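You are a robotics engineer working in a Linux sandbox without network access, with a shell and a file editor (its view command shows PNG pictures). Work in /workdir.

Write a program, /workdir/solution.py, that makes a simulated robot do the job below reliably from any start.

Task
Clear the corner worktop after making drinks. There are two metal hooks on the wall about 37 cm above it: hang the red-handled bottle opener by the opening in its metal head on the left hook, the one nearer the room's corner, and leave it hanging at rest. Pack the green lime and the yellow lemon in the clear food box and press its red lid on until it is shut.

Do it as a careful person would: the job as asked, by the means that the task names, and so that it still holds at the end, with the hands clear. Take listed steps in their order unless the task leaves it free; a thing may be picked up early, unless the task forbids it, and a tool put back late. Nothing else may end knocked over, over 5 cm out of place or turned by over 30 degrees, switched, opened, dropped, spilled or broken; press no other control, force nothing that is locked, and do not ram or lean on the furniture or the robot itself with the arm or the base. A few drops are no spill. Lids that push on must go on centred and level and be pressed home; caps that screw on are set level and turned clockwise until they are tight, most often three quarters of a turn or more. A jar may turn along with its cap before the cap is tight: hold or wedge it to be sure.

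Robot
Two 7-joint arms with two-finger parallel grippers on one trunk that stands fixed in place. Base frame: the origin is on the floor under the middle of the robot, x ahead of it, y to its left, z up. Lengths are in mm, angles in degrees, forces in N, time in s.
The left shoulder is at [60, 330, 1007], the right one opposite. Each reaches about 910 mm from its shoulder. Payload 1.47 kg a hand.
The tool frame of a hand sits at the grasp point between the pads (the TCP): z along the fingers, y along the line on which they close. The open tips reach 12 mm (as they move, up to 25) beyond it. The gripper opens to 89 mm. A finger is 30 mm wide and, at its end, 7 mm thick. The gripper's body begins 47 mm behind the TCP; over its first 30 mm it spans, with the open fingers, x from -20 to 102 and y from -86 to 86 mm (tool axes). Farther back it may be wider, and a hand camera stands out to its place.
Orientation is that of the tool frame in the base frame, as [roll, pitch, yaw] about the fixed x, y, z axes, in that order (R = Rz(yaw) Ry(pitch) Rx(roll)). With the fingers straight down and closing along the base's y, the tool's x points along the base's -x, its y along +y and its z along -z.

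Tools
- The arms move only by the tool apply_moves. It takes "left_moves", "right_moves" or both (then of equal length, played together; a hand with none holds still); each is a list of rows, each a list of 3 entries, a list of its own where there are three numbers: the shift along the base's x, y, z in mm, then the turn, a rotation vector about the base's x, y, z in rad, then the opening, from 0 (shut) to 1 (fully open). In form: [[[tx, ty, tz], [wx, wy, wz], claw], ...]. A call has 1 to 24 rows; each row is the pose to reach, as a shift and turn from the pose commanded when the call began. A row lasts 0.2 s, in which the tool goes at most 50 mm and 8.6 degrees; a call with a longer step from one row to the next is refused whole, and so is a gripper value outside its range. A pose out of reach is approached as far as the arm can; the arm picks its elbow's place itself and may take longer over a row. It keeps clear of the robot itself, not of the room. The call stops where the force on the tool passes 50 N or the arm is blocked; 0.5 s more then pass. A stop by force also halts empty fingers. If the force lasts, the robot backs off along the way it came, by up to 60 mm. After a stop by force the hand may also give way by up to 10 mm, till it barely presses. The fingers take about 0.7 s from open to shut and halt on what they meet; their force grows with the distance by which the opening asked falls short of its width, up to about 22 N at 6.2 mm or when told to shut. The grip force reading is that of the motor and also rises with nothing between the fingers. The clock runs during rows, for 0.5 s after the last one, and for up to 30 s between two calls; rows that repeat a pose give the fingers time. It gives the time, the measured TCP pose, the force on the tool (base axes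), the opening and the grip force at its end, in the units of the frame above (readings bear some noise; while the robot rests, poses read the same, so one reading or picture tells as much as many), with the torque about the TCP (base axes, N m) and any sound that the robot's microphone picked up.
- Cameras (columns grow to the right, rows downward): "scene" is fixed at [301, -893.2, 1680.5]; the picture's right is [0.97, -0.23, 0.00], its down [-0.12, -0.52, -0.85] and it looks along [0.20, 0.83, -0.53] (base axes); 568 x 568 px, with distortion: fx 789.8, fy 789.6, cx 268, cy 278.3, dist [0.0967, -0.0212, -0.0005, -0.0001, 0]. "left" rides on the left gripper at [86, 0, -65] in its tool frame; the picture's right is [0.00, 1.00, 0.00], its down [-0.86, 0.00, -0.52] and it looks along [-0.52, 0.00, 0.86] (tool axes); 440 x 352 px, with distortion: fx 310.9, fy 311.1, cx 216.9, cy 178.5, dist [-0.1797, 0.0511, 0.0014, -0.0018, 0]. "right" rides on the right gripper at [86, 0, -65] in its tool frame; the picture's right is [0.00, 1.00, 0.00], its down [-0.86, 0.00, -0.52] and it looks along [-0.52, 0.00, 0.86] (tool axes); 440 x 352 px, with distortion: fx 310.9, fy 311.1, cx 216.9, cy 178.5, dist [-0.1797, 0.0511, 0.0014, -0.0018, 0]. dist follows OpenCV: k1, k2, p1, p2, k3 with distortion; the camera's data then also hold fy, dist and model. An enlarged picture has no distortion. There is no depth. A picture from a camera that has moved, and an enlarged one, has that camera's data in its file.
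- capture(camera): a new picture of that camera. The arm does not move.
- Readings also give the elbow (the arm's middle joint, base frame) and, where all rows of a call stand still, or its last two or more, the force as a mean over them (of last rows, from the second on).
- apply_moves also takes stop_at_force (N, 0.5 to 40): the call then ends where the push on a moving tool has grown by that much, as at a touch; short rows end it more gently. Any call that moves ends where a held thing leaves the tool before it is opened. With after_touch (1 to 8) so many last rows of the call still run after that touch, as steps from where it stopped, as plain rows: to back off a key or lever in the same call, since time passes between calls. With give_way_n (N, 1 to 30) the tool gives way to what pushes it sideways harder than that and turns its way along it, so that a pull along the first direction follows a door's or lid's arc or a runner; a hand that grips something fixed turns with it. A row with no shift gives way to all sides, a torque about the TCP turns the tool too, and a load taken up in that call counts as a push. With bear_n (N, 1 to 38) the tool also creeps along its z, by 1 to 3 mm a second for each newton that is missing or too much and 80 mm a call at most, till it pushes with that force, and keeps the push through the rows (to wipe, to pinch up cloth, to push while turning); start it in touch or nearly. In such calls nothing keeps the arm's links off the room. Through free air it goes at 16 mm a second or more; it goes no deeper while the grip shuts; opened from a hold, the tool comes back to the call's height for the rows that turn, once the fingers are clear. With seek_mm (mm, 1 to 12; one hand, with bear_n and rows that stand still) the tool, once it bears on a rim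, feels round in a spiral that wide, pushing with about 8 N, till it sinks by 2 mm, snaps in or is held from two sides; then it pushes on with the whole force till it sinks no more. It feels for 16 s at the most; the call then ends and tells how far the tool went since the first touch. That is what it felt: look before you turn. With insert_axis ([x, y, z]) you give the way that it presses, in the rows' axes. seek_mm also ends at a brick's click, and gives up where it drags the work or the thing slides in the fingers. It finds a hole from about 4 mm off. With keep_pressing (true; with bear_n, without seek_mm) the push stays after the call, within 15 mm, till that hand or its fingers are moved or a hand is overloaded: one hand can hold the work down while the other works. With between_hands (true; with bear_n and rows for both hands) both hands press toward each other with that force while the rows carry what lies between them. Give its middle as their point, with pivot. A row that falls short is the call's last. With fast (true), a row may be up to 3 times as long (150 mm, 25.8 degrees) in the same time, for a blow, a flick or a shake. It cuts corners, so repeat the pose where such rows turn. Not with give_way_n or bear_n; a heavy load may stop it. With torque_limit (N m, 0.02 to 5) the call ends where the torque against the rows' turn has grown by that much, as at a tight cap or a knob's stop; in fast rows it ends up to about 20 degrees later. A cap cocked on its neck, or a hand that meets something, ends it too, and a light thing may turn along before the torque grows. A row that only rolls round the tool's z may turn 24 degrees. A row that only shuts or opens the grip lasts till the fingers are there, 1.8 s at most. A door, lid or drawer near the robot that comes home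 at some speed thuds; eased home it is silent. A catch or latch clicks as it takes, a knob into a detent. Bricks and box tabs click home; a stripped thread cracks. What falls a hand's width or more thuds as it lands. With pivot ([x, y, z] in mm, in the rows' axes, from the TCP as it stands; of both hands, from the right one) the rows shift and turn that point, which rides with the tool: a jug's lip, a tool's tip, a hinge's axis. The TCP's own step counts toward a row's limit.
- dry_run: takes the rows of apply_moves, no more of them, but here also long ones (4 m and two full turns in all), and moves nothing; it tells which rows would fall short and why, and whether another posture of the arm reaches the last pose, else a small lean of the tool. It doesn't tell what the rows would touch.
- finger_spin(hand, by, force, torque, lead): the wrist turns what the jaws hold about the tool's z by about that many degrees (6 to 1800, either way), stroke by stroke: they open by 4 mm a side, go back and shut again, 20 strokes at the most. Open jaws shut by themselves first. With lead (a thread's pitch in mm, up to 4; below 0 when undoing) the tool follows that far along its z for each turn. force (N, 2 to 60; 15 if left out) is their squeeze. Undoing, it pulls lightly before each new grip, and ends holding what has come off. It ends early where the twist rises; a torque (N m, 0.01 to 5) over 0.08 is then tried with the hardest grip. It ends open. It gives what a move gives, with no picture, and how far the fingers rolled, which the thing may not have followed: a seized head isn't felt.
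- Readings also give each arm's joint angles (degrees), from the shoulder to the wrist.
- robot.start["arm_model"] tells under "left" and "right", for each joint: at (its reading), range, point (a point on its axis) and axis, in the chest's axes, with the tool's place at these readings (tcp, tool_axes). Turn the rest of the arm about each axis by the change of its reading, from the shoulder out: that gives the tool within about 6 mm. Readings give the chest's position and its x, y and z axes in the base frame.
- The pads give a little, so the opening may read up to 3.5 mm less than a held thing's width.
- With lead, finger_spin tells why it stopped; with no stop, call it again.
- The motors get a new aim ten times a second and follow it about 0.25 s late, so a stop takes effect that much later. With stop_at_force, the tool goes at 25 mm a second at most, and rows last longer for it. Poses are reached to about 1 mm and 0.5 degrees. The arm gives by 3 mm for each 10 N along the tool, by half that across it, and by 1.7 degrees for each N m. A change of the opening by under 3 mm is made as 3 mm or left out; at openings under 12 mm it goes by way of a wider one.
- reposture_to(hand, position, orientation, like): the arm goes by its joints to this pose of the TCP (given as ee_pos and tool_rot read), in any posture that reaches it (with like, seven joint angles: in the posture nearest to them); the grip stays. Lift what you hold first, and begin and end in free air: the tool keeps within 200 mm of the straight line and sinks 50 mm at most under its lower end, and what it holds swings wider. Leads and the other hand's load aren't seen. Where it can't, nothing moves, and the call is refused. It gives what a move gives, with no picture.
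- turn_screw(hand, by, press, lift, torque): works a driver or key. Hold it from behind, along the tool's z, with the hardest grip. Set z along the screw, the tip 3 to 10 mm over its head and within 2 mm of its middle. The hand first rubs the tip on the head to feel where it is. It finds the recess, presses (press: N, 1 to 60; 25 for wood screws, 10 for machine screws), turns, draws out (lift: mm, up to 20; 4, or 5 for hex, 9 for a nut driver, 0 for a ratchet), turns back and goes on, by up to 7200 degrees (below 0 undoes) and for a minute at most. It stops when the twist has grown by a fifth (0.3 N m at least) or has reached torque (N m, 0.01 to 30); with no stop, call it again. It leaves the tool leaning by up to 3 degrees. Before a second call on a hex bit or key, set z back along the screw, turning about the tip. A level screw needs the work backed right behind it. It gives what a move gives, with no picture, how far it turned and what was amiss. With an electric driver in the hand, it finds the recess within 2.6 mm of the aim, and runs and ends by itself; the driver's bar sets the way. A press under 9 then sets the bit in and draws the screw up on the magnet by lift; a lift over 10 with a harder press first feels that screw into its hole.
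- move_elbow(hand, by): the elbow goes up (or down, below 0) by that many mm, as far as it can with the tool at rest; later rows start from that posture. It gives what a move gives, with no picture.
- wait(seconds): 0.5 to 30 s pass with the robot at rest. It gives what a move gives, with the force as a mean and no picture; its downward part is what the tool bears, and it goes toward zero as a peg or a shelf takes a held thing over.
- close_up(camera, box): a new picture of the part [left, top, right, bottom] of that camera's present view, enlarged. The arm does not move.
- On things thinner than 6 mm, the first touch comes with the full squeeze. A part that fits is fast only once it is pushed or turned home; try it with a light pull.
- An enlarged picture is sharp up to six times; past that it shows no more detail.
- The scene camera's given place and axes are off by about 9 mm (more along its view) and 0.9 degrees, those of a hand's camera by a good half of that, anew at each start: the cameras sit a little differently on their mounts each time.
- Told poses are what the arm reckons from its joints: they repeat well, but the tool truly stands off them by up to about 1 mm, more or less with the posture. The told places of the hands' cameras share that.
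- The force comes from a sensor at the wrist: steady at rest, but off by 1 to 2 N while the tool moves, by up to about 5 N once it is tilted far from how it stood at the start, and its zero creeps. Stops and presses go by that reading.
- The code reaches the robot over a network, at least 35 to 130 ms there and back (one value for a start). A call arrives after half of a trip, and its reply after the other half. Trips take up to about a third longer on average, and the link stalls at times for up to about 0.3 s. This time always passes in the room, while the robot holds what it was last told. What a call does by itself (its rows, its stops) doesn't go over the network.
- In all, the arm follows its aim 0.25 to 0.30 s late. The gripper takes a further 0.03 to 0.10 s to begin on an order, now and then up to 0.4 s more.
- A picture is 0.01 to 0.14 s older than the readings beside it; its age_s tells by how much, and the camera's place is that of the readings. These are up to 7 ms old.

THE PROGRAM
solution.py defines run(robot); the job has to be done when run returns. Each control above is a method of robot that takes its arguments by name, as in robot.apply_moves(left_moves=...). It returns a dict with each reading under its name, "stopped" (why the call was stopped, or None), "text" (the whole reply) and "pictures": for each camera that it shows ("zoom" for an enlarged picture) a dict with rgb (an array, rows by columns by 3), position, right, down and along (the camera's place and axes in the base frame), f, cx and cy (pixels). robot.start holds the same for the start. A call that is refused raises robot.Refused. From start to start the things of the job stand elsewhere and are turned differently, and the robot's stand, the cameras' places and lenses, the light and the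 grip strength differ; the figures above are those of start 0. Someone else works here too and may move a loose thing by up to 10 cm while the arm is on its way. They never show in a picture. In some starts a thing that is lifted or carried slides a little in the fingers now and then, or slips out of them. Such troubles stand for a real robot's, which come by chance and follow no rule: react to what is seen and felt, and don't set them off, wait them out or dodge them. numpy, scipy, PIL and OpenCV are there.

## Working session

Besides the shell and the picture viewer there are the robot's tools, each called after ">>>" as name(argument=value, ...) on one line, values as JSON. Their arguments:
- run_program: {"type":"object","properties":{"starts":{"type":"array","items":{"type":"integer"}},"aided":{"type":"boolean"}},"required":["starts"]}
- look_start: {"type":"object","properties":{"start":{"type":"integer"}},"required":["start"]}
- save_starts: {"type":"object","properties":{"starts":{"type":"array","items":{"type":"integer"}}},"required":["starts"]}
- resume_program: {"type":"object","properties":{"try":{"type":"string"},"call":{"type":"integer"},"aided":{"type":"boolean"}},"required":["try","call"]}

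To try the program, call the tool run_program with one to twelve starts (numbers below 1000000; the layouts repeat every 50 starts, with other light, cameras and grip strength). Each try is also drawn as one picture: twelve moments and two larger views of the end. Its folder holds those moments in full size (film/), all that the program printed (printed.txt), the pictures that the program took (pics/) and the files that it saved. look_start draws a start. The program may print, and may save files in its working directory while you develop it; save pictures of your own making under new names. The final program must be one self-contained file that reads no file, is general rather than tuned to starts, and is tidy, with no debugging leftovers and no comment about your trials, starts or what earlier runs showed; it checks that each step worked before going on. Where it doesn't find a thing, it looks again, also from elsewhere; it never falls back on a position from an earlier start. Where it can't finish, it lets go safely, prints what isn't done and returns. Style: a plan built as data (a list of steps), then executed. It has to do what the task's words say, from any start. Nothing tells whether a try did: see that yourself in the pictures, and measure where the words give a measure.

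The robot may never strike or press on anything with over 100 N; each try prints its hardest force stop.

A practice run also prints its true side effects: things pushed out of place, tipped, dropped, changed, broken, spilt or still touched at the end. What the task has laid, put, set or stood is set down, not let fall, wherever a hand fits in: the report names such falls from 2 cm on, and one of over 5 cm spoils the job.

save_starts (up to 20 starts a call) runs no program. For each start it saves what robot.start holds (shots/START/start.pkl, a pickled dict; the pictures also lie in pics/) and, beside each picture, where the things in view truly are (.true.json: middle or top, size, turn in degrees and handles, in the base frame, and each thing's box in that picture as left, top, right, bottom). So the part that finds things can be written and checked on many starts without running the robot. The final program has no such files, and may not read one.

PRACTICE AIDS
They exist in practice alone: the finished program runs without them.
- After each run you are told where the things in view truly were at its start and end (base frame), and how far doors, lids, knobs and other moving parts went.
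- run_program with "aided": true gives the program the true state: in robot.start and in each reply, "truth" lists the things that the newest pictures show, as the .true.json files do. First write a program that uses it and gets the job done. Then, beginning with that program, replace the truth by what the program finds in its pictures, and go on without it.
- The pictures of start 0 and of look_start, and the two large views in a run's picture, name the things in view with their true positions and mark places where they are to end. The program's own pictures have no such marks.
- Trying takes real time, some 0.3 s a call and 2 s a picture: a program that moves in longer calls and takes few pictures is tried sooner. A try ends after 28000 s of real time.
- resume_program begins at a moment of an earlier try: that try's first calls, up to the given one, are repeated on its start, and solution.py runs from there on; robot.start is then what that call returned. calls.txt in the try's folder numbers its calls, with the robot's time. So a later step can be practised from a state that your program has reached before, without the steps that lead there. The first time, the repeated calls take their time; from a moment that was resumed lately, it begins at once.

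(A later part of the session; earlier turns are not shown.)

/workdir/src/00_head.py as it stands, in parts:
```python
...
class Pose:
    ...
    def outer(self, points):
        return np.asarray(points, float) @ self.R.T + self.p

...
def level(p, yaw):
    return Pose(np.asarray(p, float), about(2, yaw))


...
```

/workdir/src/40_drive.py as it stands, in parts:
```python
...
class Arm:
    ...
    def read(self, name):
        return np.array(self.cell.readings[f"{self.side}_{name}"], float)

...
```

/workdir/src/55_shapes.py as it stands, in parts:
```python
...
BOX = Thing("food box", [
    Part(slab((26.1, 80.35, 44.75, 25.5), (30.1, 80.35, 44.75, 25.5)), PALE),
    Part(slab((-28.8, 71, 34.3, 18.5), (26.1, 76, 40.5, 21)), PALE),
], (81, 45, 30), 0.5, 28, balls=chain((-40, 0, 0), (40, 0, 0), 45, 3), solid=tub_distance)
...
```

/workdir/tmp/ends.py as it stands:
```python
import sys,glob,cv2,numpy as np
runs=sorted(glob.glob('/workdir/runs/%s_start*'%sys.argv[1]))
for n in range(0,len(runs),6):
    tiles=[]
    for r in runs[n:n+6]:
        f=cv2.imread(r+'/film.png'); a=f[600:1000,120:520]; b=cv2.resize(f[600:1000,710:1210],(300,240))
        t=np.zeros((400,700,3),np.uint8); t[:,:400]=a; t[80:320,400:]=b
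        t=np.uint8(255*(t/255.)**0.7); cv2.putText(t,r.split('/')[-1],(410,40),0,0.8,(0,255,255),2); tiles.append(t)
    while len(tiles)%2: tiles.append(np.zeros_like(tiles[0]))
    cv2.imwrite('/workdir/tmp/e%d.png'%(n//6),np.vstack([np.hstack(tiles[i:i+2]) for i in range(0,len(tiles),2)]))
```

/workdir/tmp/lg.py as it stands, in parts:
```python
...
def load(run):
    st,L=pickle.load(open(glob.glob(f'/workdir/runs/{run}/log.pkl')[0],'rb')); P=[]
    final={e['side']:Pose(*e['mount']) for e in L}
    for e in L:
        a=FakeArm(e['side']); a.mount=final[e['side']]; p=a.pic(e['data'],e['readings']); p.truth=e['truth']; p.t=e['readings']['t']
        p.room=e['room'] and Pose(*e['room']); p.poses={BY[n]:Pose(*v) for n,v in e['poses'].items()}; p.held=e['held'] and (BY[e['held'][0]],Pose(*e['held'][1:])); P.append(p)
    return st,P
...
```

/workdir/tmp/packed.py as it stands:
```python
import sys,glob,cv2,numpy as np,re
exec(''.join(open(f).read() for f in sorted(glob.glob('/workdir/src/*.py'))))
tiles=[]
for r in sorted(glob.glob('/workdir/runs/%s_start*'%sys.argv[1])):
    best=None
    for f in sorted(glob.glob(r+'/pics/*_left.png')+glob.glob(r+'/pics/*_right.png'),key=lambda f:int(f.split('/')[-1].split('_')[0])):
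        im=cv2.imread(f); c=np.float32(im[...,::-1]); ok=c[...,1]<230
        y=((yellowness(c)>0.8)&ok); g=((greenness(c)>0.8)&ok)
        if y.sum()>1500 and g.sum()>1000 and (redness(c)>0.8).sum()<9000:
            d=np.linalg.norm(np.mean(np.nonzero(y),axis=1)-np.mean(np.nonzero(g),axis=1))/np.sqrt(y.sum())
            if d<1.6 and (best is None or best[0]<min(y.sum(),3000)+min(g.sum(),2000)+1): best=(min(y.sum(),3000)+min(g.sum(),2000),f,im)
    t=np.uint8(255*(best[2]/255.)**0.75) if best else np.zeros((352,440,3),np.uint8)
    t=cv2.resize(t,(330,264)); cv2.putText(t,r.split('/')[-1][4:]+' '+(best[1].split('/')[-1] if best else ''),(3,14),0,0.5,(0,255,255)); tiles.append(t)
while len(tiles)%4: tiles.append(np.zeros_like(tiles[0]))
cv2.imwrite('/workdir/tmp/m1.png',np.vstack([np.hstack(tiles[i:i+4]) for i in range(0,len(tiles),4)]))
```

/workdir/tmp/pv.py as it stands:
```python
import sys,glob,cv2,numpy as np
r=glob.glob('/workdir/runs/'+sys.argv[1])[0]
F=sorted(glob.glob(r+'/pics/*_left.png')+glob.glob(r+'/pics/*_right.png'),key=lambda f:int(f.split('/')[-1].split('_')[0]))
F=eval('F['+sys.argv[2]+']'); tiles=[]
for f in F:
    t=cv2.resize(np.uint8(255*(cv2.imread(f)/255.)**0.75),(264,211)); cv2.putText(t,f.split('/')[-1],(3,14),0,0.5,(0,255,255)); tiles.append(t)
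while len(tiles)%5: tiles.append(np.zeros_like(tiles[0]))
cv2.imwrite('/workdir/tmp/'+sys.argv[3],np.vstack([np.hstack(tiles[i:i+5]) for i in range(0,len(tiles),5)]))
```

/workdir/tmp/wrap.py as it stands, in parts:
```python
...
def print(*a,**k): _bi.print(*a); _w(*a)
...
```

>>> run_program(starts=[623,624,626,627,628,631,632,636,642,643,644,647])

```text
start 623: the program ran to its end; ended at 439 s after 243 calls; force stops 0; side effects: none; picture: runs/060_start623/film.png
truly, at the start (base frame, mm): bottle opener middle [727.0, 55.0, 812.0], turned 92.0 degrees; left corner hook top [903.0, 158.0, 1172.0], turned -90.0 degrees; lime middle [480.0, 271.0, 823.0], turned 88.0 degrees; food box middle [623.0, 121.0, 830.0], turned -98.0 degrees; lemon middle [709.0, -105.0, 828.0], turned 93.0 degrees
truly, at the end (base frame, mm): bottle opener middle [893.0, 157.0, 1110.0], turned 178.0 degrees; left corner hook top [903.0, 158.0, 1172.0], turned -90.0 degrees; food box middle [606.0, 29.0, 830.0], turned -96.0 degrees; light switch middle [505.0, 440.0, 1236.0], turned to 6.0 degrees (shut -6.0, open 6.0)
truly, parts that move: left pan cupboard door turns from 0 (shut) to 88 (open) degrees: 0 at the start, 0 to 0 on the way, 0 at the end; right pan cupboard door turns from 0 (shut) to 100 (open) degrees: 0 at the start, 0 to 0 on the way, 0 at the end; light switch turns from -6 (shut) to 6 (open) degrees: 6 at the start, 6 to 6 on the way, 6 at the end
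Setback: the left arm finds no free way.

start 624: the program ran to its end; ended at 312 s after 175 calls; force stops 0; side effects: none; picture: runs/060_start624/film.png
truly, at the start (base frame, mm): bottle opener middle [571.0, 186.0, 812.0], turned 134.0 degrees; left corner hook top [853.0, 158.0, 1172.0], turned -90.0 degrees; lime middle [394.0, 257.0, 823.0], turned -99.0 degrees; food box middle [395.0, 42.0, 830.0], turned -88.0 degrees; lemon middle [710.0, 0.0, 828.0], turned 0.0 degrees; light switch middle [455.0, 440.0, 1236.0], turned to 6.0 degrees (shut -6.0, open 6.0)
truly, at the end (base frame, mm): bottle opener middle [851.0, 158.0, 1108.0], turned 173.0 degrees; left corner hook top [853.0, 158.0, 1172.0], turned -90.0 degrees; food box middle [393.0, 41.0, 830.0], turned -88.0 degrees; light switch middle [455.0, 440.0, 1236.0], turned to 6.0 degrees (shut -6.0, open 6.0)
truly, parts that move: light switch turns from -6 (shut) to 6 (open) degrees: 6 at the start, 6 to 6 on the way, 6 at the end; left pan cupboard door turns from 0 (shut) to 88 (open) degrees: 0 at the start, 0 to 0 on the way, 0 at the end

start 626: the program ran to its end; ended at 330 s after 178 calls; force stops 0; side effects: none; picture: runs/060_start626/film.png
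truly, at the start (base frame, mm): bottle opener middle [618.0, 158.0, 812.0], turned 130.0 degrees; left corner hook top [803.0, 208.0, 1172.0], turned -90.0 degrees; lime middle [499.0, 319.0, 823.0], turned 2.0 degrees; food box middle [372.0, 106.0, 830.0], turned -74.0 degrees; lemon middle [759.0, -159.0, 828.0], turned -175.0 degrees; light switch middle [405.0, 490.0, 1236.0], turned to 6.0 degrees (shut -6.0, open 6.0)
truly, at the end (base frame, mm): bottle opener middle [794.0, 207.0, 1110.0], turned -170.0 degrees; left corner hook top [803.0, 208.0, 1172.0], turned -90.0 degrees; food box middle [371.0, 105.0, 830.0], turned -75.0 degrees; light switch middle [405.0, 490.0, 1236.0], turned to 6.0 degrees (shut -6.0, open 6.0)
truly, parts that move: light switch turns from -6 (shut) to 6 (open) degrees: 6 at the start, 6 to 6 on the way, 6 at the end

start 627: the program ran to its end; ended at 355 s after 204 calls; force stops 0; side effects: none; picture: runs/060_start627/film.png
truly, at the start (base frame, mm): bottle opener middle [726.0, 339.0, 812.0], turned -107.0 degrees; left corner hook top [853.0, 208.0, 1172.0], turned -90.0 degrees; lime middle [416.0, 381.0, 823.0], turned 0.0 degrees; food box middle [571.0, 106.0, 830.0], turned 111.0 degrees; lemon middle [739.0, -100.0, 828.0], turned -1.0 degrees; light switch middle [455.0, 490.0, 1236.0], turned to 6.0 degrees (shut -6.0, open 6.0)
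truly, at the end (base frame, mm): bottle opener middle [856.0, 208.0, 1108.0], turned 0.0 degrees; left corner hook top [853.0, 208.0, 1172.0], turned -90.0 degrees; lime middle [552.0, 135.0, 828.0], turned -157.0 degrees; food box middle [570.0, 106.0, 830.0], turned 112.0 degrees; lemon middle [582.0, 81.0, 834.0], turned -123.0 degrees; light switch middle [455.0, 490.0, 1236.0], turned to 6.0 degrees (shut -6.0, open 6.0)
truly, parts that move: light switch turns from -6 (shut) to 6 (open) degrees: 6 at the start, 6 to 6 on the way, 6 at the end; left pan cupboard door turns from 0 (shut) to 88 (open) degrees: 0 at the start, 0 to 0 on the way, 0 at the end
Setback: the bottle opener slipped out of the hand.

start 628: the program ran to its end; ended at 317 s after 172 calls; force stops 0; side effects: none; picture: runs/060_start628/film.png
truly, at the start (base frame, mm): bottle opener middle [641.0, 247.0, 812.0], turned 164.0 degrees; left corner hook top [853.0, 158.0, 1172.0], turned -90.0 degrees; lime middle [486.0, 254.0, 823.0], turned 0.0 degrees; food box middle [528.0, 48.0, 830.0], turned -98.0 degrees; lemon middle [674.0, 4.0, 828.0], turned 86.0 degrees
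truly, at the end (base frame, mm): bottle opener middle [847.0, 158.0, 1109.0], turned 159.0 degrees; left corner hook top [853.0, 158.0, 1172.0], turned -90.0 degrees; food box middle [532.0, 48.0, 830.0], turned -96.0 degrees
truly, parts that move: left pan cupboard door turns from 0 (shut) to 88 (open) degrees: 0 at the start, 0 to 0 on the way, 0 at the end

start 631: the program ran to its end; ended at 298 s after 172 calls; force stops 0; side effects: none; picture: runs/060_start631/film.png
truly, at the start (base frame, mm): bottle opener middle [746.0, 328.0, 812.0], turned 24.0 degrees; left corner hook top [853.0, 158.0, 1172.0], turned -90.0 degrees; lime middle [562.0, 331.0, 823.0], turned 85.0 degrees; food box middle [455.0, 85.0, 830.0], turned 166.0 degrees; lemon middle [738.0, 69.0, 828.0], turned 87.0 degrees
truly, at the end (base frame, mm): bottle opener middle [848.0, 158.0, 1109.0], turned 153.0 degrees; left corner hook top [853.0, 158.0, 1172.0], turned -90.0 degrees; lime middle [488.0, 78.0, 827.0], turned -94.0 degrees; food box middle [455.0, 83.0, 830.0], turned 166.0 degrees; lemon middle [431.0, 87.0, 832.0], turned 40.0 degrees; light switch middle [455.0, 440.0, 1236.0], turned to 6.0 degrees (shut -6.0, open 6.0)
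truly, parts that move: light switch turns from -6 (shut) to 6 (open) degrees: 6 at the start, 6 to 6 on the way, 6 at the end

start 632: the program ran to its end; ended at 315 s after 161 calls; force stops 0; side effects: none; picture: runs/060_start632/film.png
truly, at the start (base frame, mm): bottle opener middle [489.0, 372.0, 812.0], turned -49.0 degrees; left corner hook top [803.0, 208.0, 1172.0], turned -90.0 degrees; lime middle [324.0, 109.0, 823.0], turned 173.0 degrees; food box middle [510.0, 214.0, 830.0], turned -179.0 degrees; lemon middle [660.0, 50.0, 828.0], turned 0.0 degrees; light switch middle [405.0, 490.0, 1236.0], turned to 6.0 degrees (shut -6.0, open 6.0)
truly, at the end (base frame, mm): bottle opener middle [797.0, 208.0, 1109.0], turned 167.0 degrees; left corner hook top [803.0, 208.0, 1172.0], turned -90.0 degrees; lime middle [478.0, 211.0, 827.0], turned -87.0 degrees; food box middle [512.0, 214.0, 830.0], turned -179.0 degrees; lemon middle [534.0, 212.0, 833.0], turned 129.0 degrees; light switch middle [405.0, 490.0, 1236.0], turned to 6.0 degrees (shut -6.0, open 6.0)
truly, parts that move: light switch turns from -6 (shut) to 6 (open) degrees: 6 at the start, 6 to 6 on the way, 6 at the end
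Setback: the two hooks are not to be seen.

start 636: the program ran to its end; ended at 313 s after 169 calls; force stops 0; side effects: none; picture: runs/060_start636/film.png
truly, at the start (base frame, mm): bottle opener middle [623.0, 318.0, 812.0], turned 86.0 degrees; left corner hook top [803.0, 158.0, 1172.0], turned -90.0 degrees; lime middle [328.0, 284.0, 823.0], turned 1.0 degrees; food box middle [626.0, -16.0, 830.0], turned -2.0 degrees; lemon middle [667.0, -242.0, 828.0], turned 94.0 degrees; lid middle [459.0, -130.0, 813.0], turned 0.0 degrees
truly, at the end (base frame, mm): bottle opener middle [796.0, 158.0, 1109.0], turned 148.0 degrees; left corner hook top [803.0, 158.0, 1172.0], turned -90.0 degrees; lime middle [594.0, -17.0, 827.0], turned 89.0 degrees; food box middle [629.0, -14.0, 830.0], turned -3.0 degrees; lemon middle [652.0, -17.0, 833.0], turned 129.0 degrees
truly, parts that move: left pan cupboard door turns from 0 (shut) to 88 (open) degrees: 0 at the start, 0 to 0 on the way, 0 at the end

start 642: the program ran to its end; ended at 334 s after 177 calls; force stops 0; side effects: none; picture: runs/060_start642/film.png
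truly, at the start (base frame, mm): bottle opener middle [750.0, 215.0, 812.0], turned -106.0 degrees; lime middle [476.0, 242.0, 823.0], turned 84.0 degrees; food box middle [565.0, 115.0, 830.0], turned 175.0 degrees; lemon middle [710.0, -147.0, 828.0], turned -2.0 degrees; light switch middle [455.0, 490.0, 1236.0], turned to 6.0 degrees (shut -6.0, open 6.0)
truly, at the end (base frame, mm): bottle opener middle [851.0, 208.0, 1108.0], turned 172.0 degrees; food box middle [565.0, 115.0, 830.0], turned 175.0 degrees; lemon middle [586.0, 114.0, 832.0], turned -49.0 degrees; light switch middle [455.0, 490.0, 1236.0], turned to 6.0 degrees (shut -6.0, open 6.0)
truly, parts that move: light switch turns from -6 (shut) to 6 (open) degrees: 6 at the start, 6 to 6 on the way, 6 at the end; left pan cupboard door turns from 0 (shut) to 88 (open) degrees: 0 at the start, 0 to 0 on the way, 0 at the end

start 643: the program ran to its end; ended at 355 s after 190 calls; force stops 0; side effects: none; picture: runs/060_start643/film.png
truly, at the start (base frame, mm): bottle opener middle [837.0, 377.0, 812.0], turned 23.0 degrees; left corner hook top [903.0, 208.0, 1172.0], turned -90.0 degrees; lime middle [425.0, 462.0, 823.0], turned 178.0 degrees; food box middle [558.0, 285.0, 830.0], turned 90.0 degrees; lemon middle [689.0, 1.0, 828.0], turned -90.0 degrees; light switch middle [505.0, 490.0, 1236.0], turned to 6.0 degrees (shut -6.0, open 6.0)
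truly, at the end (base frame, mm): bottle opener middle [895.0, 207.0, 1110.0], turned -151.0 degrees; left corner hook top [903.0, 208.0, 1172.0], turned -90.0 degrees; food box middle [556.0, 286.0, 830.0], turned 91.0 degrees; light switch middle [505.0, 490.0, 1236.0], turned to 6.0 degrees (shut -6.0, open 6.0)
truly, parts that move: light switch turns from -6 (shut) to 6 (open) degrees: 6 at the start, 6 to 6 on the way, 6 at the end

start 644: the program ran to its end; ended at 319 s after 169 calls; force stops 0; side effects: none; picture: runs/060_start644/film.png
truly, at the start (base frame, mm): bottle opener middle [631.0, 219.0, 812.0], turned 57.0 degrees; left corner hook top [803.0, 158.0, 1172.0], turned -90.0 degrees; lime middle [391.0, 331.0, 823.0], turned -4.0 degrees; food box middle [439.0, 76.0, 830.0], turned 119.0 degrees; lemon middle [656.0, -185.0, 828.0], turned -93.0 degrees
truly, at the end (base frame, mm): bottle opener middle [800.0, 158.0, 1108.0], turned 156.0 degrees; left corner hook top [803.0, 158.0, 1172.0], turned -90.0 degrees; food box middle [437.0, 78.0, 830.0], turned 118.0 degrees; lemon middle [430.0, 97.0, 833.0], turned -120.0 degrees
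truly, parts that move: left pan cupboard door turns from 0 (shut) to 88 (open) degrees: 0 at the start, 0 to 0 on the way, 0 at the end

start 647: the program ran to its end; ended at 323 s after 171 calls; force stops 0; side effects: none; picture: runs/060_start647/film.png
truly, at the start (base frame, mm): bottle opener middle [713.0, 330.0, 812.0], turned -13.0 degrees; left corner hook top [803.0, 208.0, 1172.0], turned -90.0 degrees; lime middle [570.0, 387.0, 823.0], turned -92.0 degrees; food box middle [658.0, 117.0, 830.0], turned -132.0 degrees; lemon middle [624.0, -44.0, 828.0], turned -85.0 degrees; light switch middle [405.0, 490.0, 1236.0], turned to 6.0 degrees (shut -6.0, open 6.0)
truly, at the end (base frame, mm): bottle opener middle [794.0, 207.0, 1110.0], turned 173.0 degrees; left corner hook top [803.0, 208.0, 1172.0], turned -90.0 degrees; food box middle [655.0, 119.0, 830.0], turned -132.0 degrees; light switch middle [405.0, 490.0, 1236.0], turned to 6.0 degrees (shut -6.0, open 6.0)
truly, parts that move: light switch turns from -6 (shut) to 6 (open) degrees: 6 at the start, 6 to 6 on the way, 6 at the end
```

```bash
cd /workdir/tmp; export OMP_NUM_THREADS=1; python ends.py 060; python packed.py 060; cat ../runs/060*/printed.txt | grep -c "Not done"; python pv.py 060_start623 2: m3.png; ls ../runs/060_start623/film
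```

```text
0
00_0s.png
01_25s.png
02_49s.png
03_72s.png
04_97s.png
05_124s.png
06_149s.png
07_186s.png
08_231s.png
09_293s.png
10_360s.png
11_439s.png
```

View /workdir/runs/060_start623/film.png

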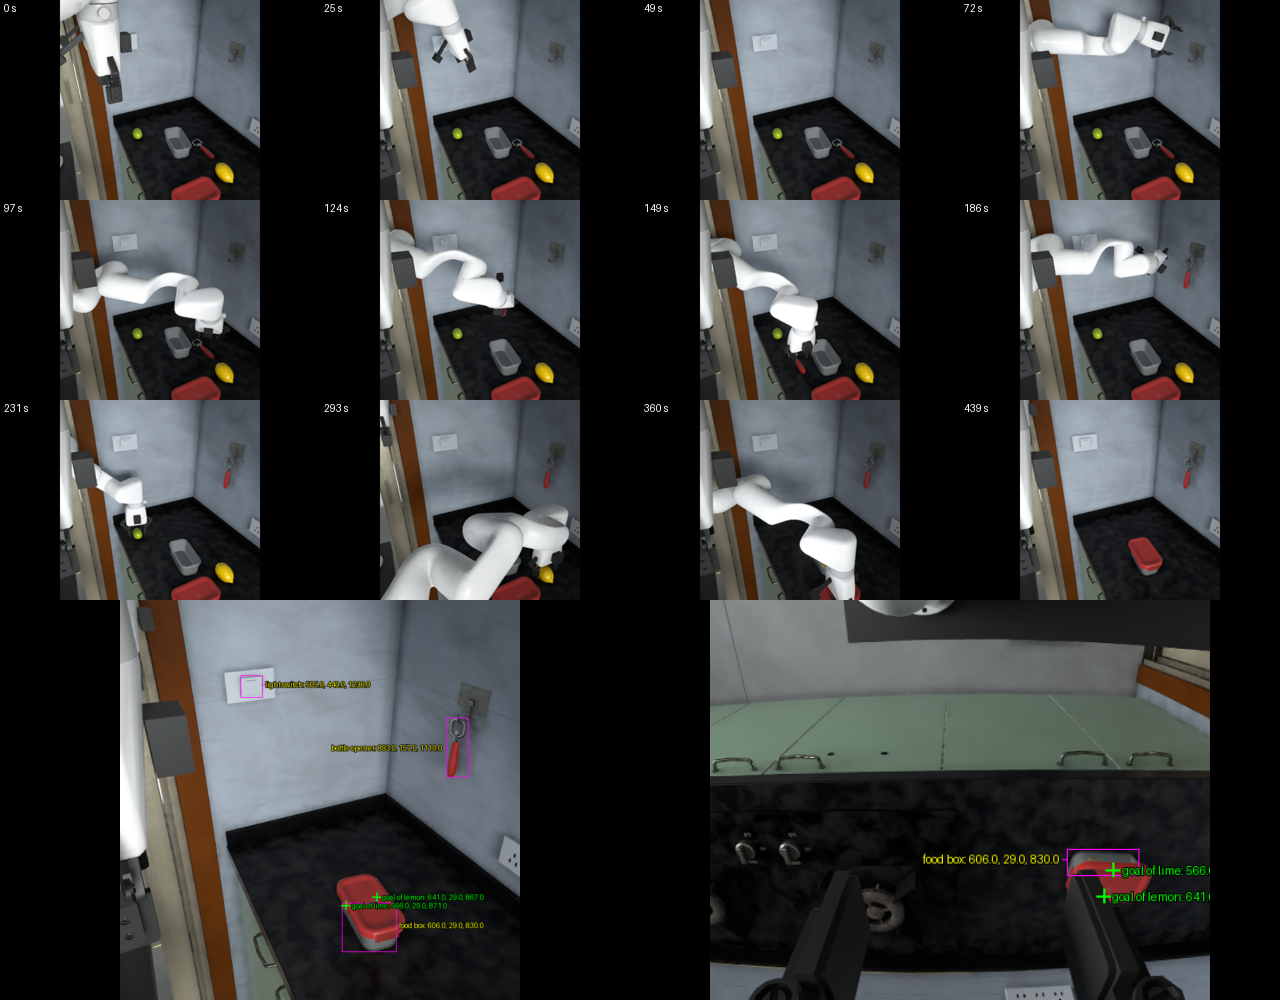

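View /workdir/tmp/m3.png

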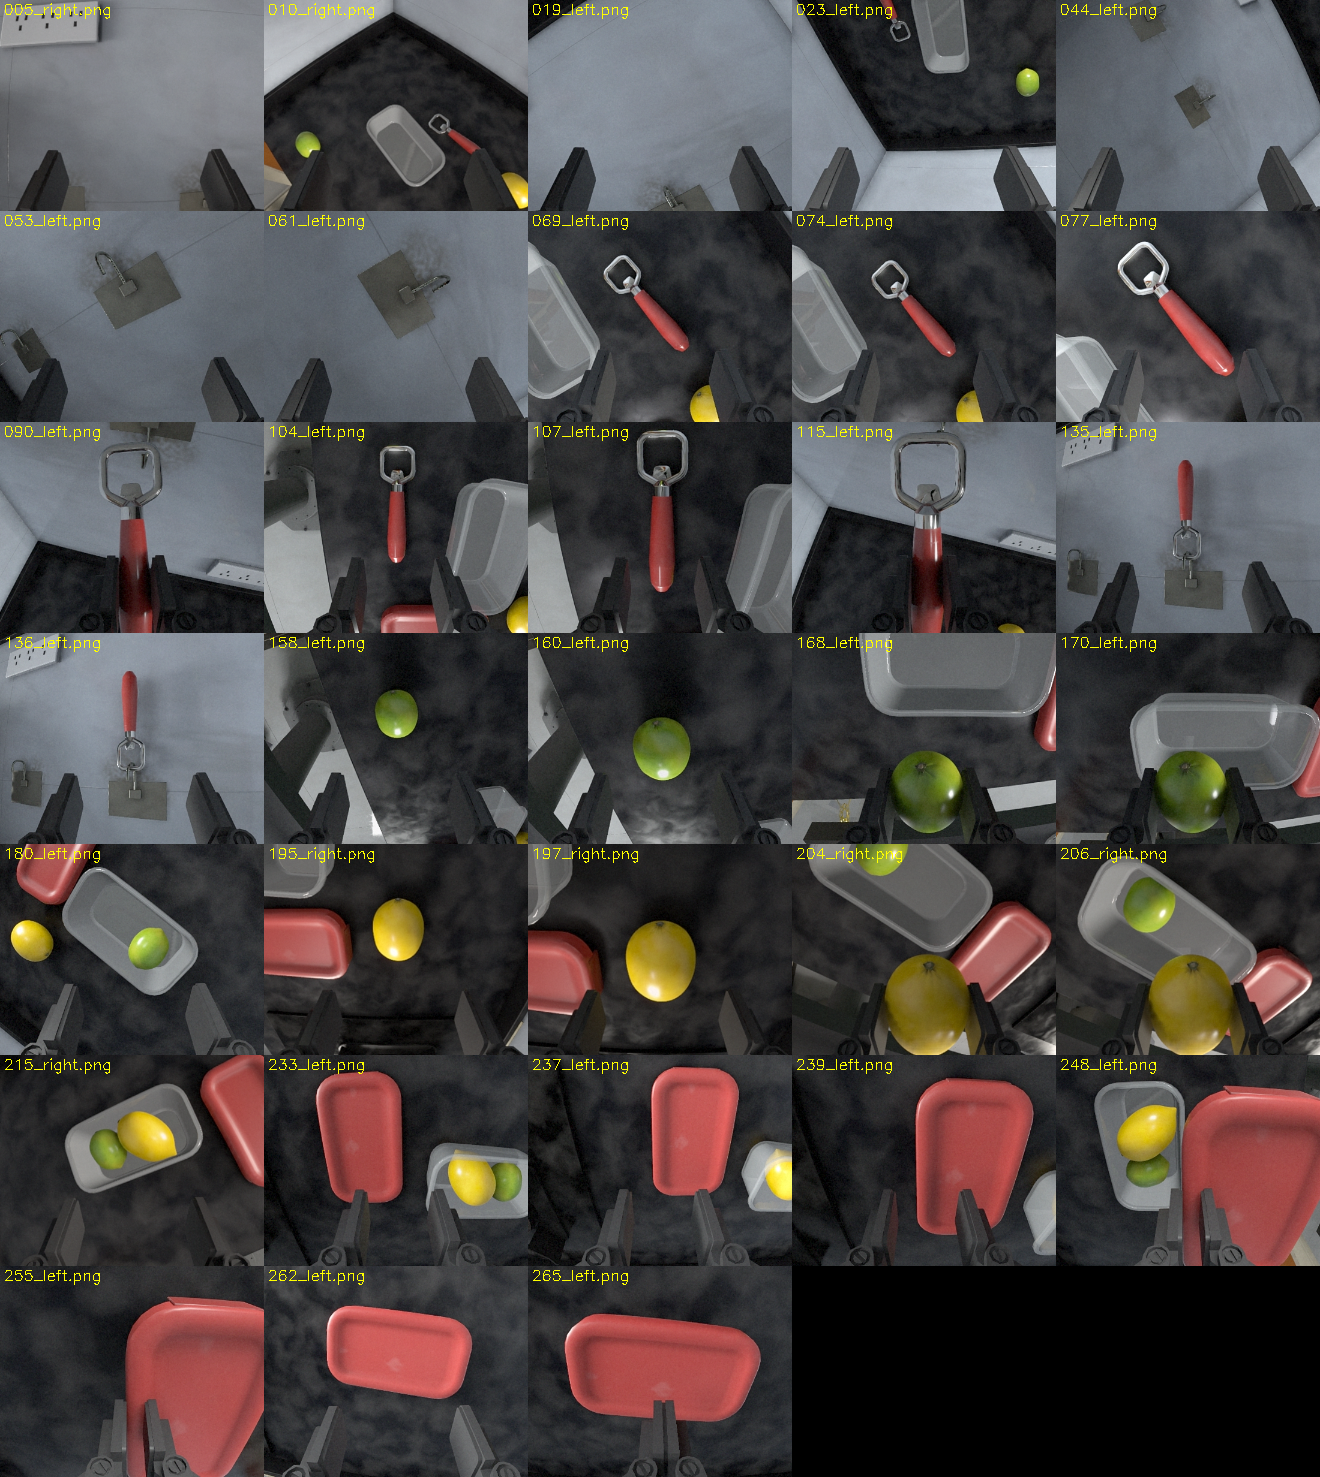

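```bash
cd /workdir/runs; sed -n '36,125p' 060_start623/calls.txt | sed 's/ s apply_moves/ m/; s/ s reposture_to/ r/; s/ s capture/ C/' | tr '\n' ';'
```

```text
36 61.9 r;37 63.5 r;38 65.2 r;39 66.7 r;40 68.2 r;41 69.7 r;42 70.1 C;43 72.2 r;44 73.9 r;45 75.5 r;46 77.2 r;47 79.1 r;48 79.6 C;49 83.9 m;50 86.0 r;51 87.7 r;52 89.4 r;53 91.2 r;54 91.7 C;55 93.2 m;56 97.3 m;57 98.2 m;58 98.7 C;59 102.6 m;60 103.1 C;61 104.5 m;62 108.5 m;63 109.9 m;64 111.2 m;65 112.2 m;66 113.8 m;67 115.2 m;68 117.5 r;69 119.4 r;70 120.5 r;71 121.0 C;72 124.3 m;73 126.3 m;74 132.5 m;75 134.2 m;76 135.3 m;77 136.7 m;78 138.2 m;79 140.0 m;80 142.7 m;81 144.2 m;82 144.6 C;83 148.6 m;84 149.1 C;85 150.6 m;86 154.6 m;87 156.0 m;88 157.4 m;89 159.7 m;90 161.7 m;91 162.2 C;92 163.1 m;93 166.3 m;94 168.4 m;95 170.8 m;96 173.1 m;97 175.8 m;98 177.1 m;99 178.7 m;100 180.4 m;101 182.3 m;102 184.5 r;103 185.9 r;104 187.2 r;105 188.6 r;106 190.0 r;107 191.6 m;108 192.0 C;109 192.5 C;110 196.6 m;111 198.9 r;112 200.2 r;113 202.1 r;114 203.2 r;115 204.4 r;116 206.4 r;117 207.6 r;118 209.2 r;119 211.2 r;120 212.4 r;121 213.6 r;122 214.9 r;123 216.6 r;124 217.6 r;125 218.9 r;
```

```bash
cd /workdir/tmp; cat > bx.py <<'E'
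import json,glob,cv2,numpy as np
exec(''.join(open(f).read() for f in sorted(glob.glob('/workdir/src/*.py'))))
tiles=[]
for n in ('069','074','077'):
    f='/workdir/runs/060_start623/pics/%s_left'%n; c=json.load(open(f+'.json')); im=np.uint8(255*(cv2.imread(f+'.png')/255.)**0.7)
    c=c.get('camera',c) if isinstance(c.get('camera'),dict) else c
    if n=='069': print(c)
    R=np.array([c['right'],c['down'],c['along']]); p=np.array(c['position']); print(n,p)
    K=np.array([[c['f'],0,c['cx']],[0,c.get('fy',c['f']),c['cy']],[0,0,1]])
    for pose,col in ((level([623,121,830],np.radians(-98)),(0,255,0)),(level([606,29,830],np.radians(-96)),(255,0,255))):
        P=(pose.outer(BOX.parts[0].cloud)-p)@R.T; P=P[(P[:,2]>20)&(np.linalg.norm(P[:,:2],axis=1)<1.3*P[:,2])]
        if len(P):
            uv=cv2.projectPoints(P,np.zeros(3),np.zeros(3),K,np.array(c.get('dist',np.zeros(5)),float))[0][:,0]
            for u,v in uv: cv2.circle(im,(int(u),int(v)),2,col,-1)
    tiles.append(im)
cv2.imwrite('m3.png',np.hstack(tiles))
E
python bx.py
```

```text
{'position': [729.7, 49.3, 1035.1], 'right': [0.7765, -0.6292, 0.035], 'down': [-0.63, -0.7741, 0.0627], 'along': [-0.0123, -0.0708, -0.9974], 'f': 310.9, 'cx': 216.9, 'cy': 178.5, 'fy': 311.1, 'dist': [-0.1797, 0.0511, 0.0014, -0.0018, 0], 'model': 'radial', 'age_s': 0.04}
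069 [ 729.7   49.3 1035.1]
074 [ 731.4   53.4 1035.9]
077 [731.1  54.6 969.9]
```

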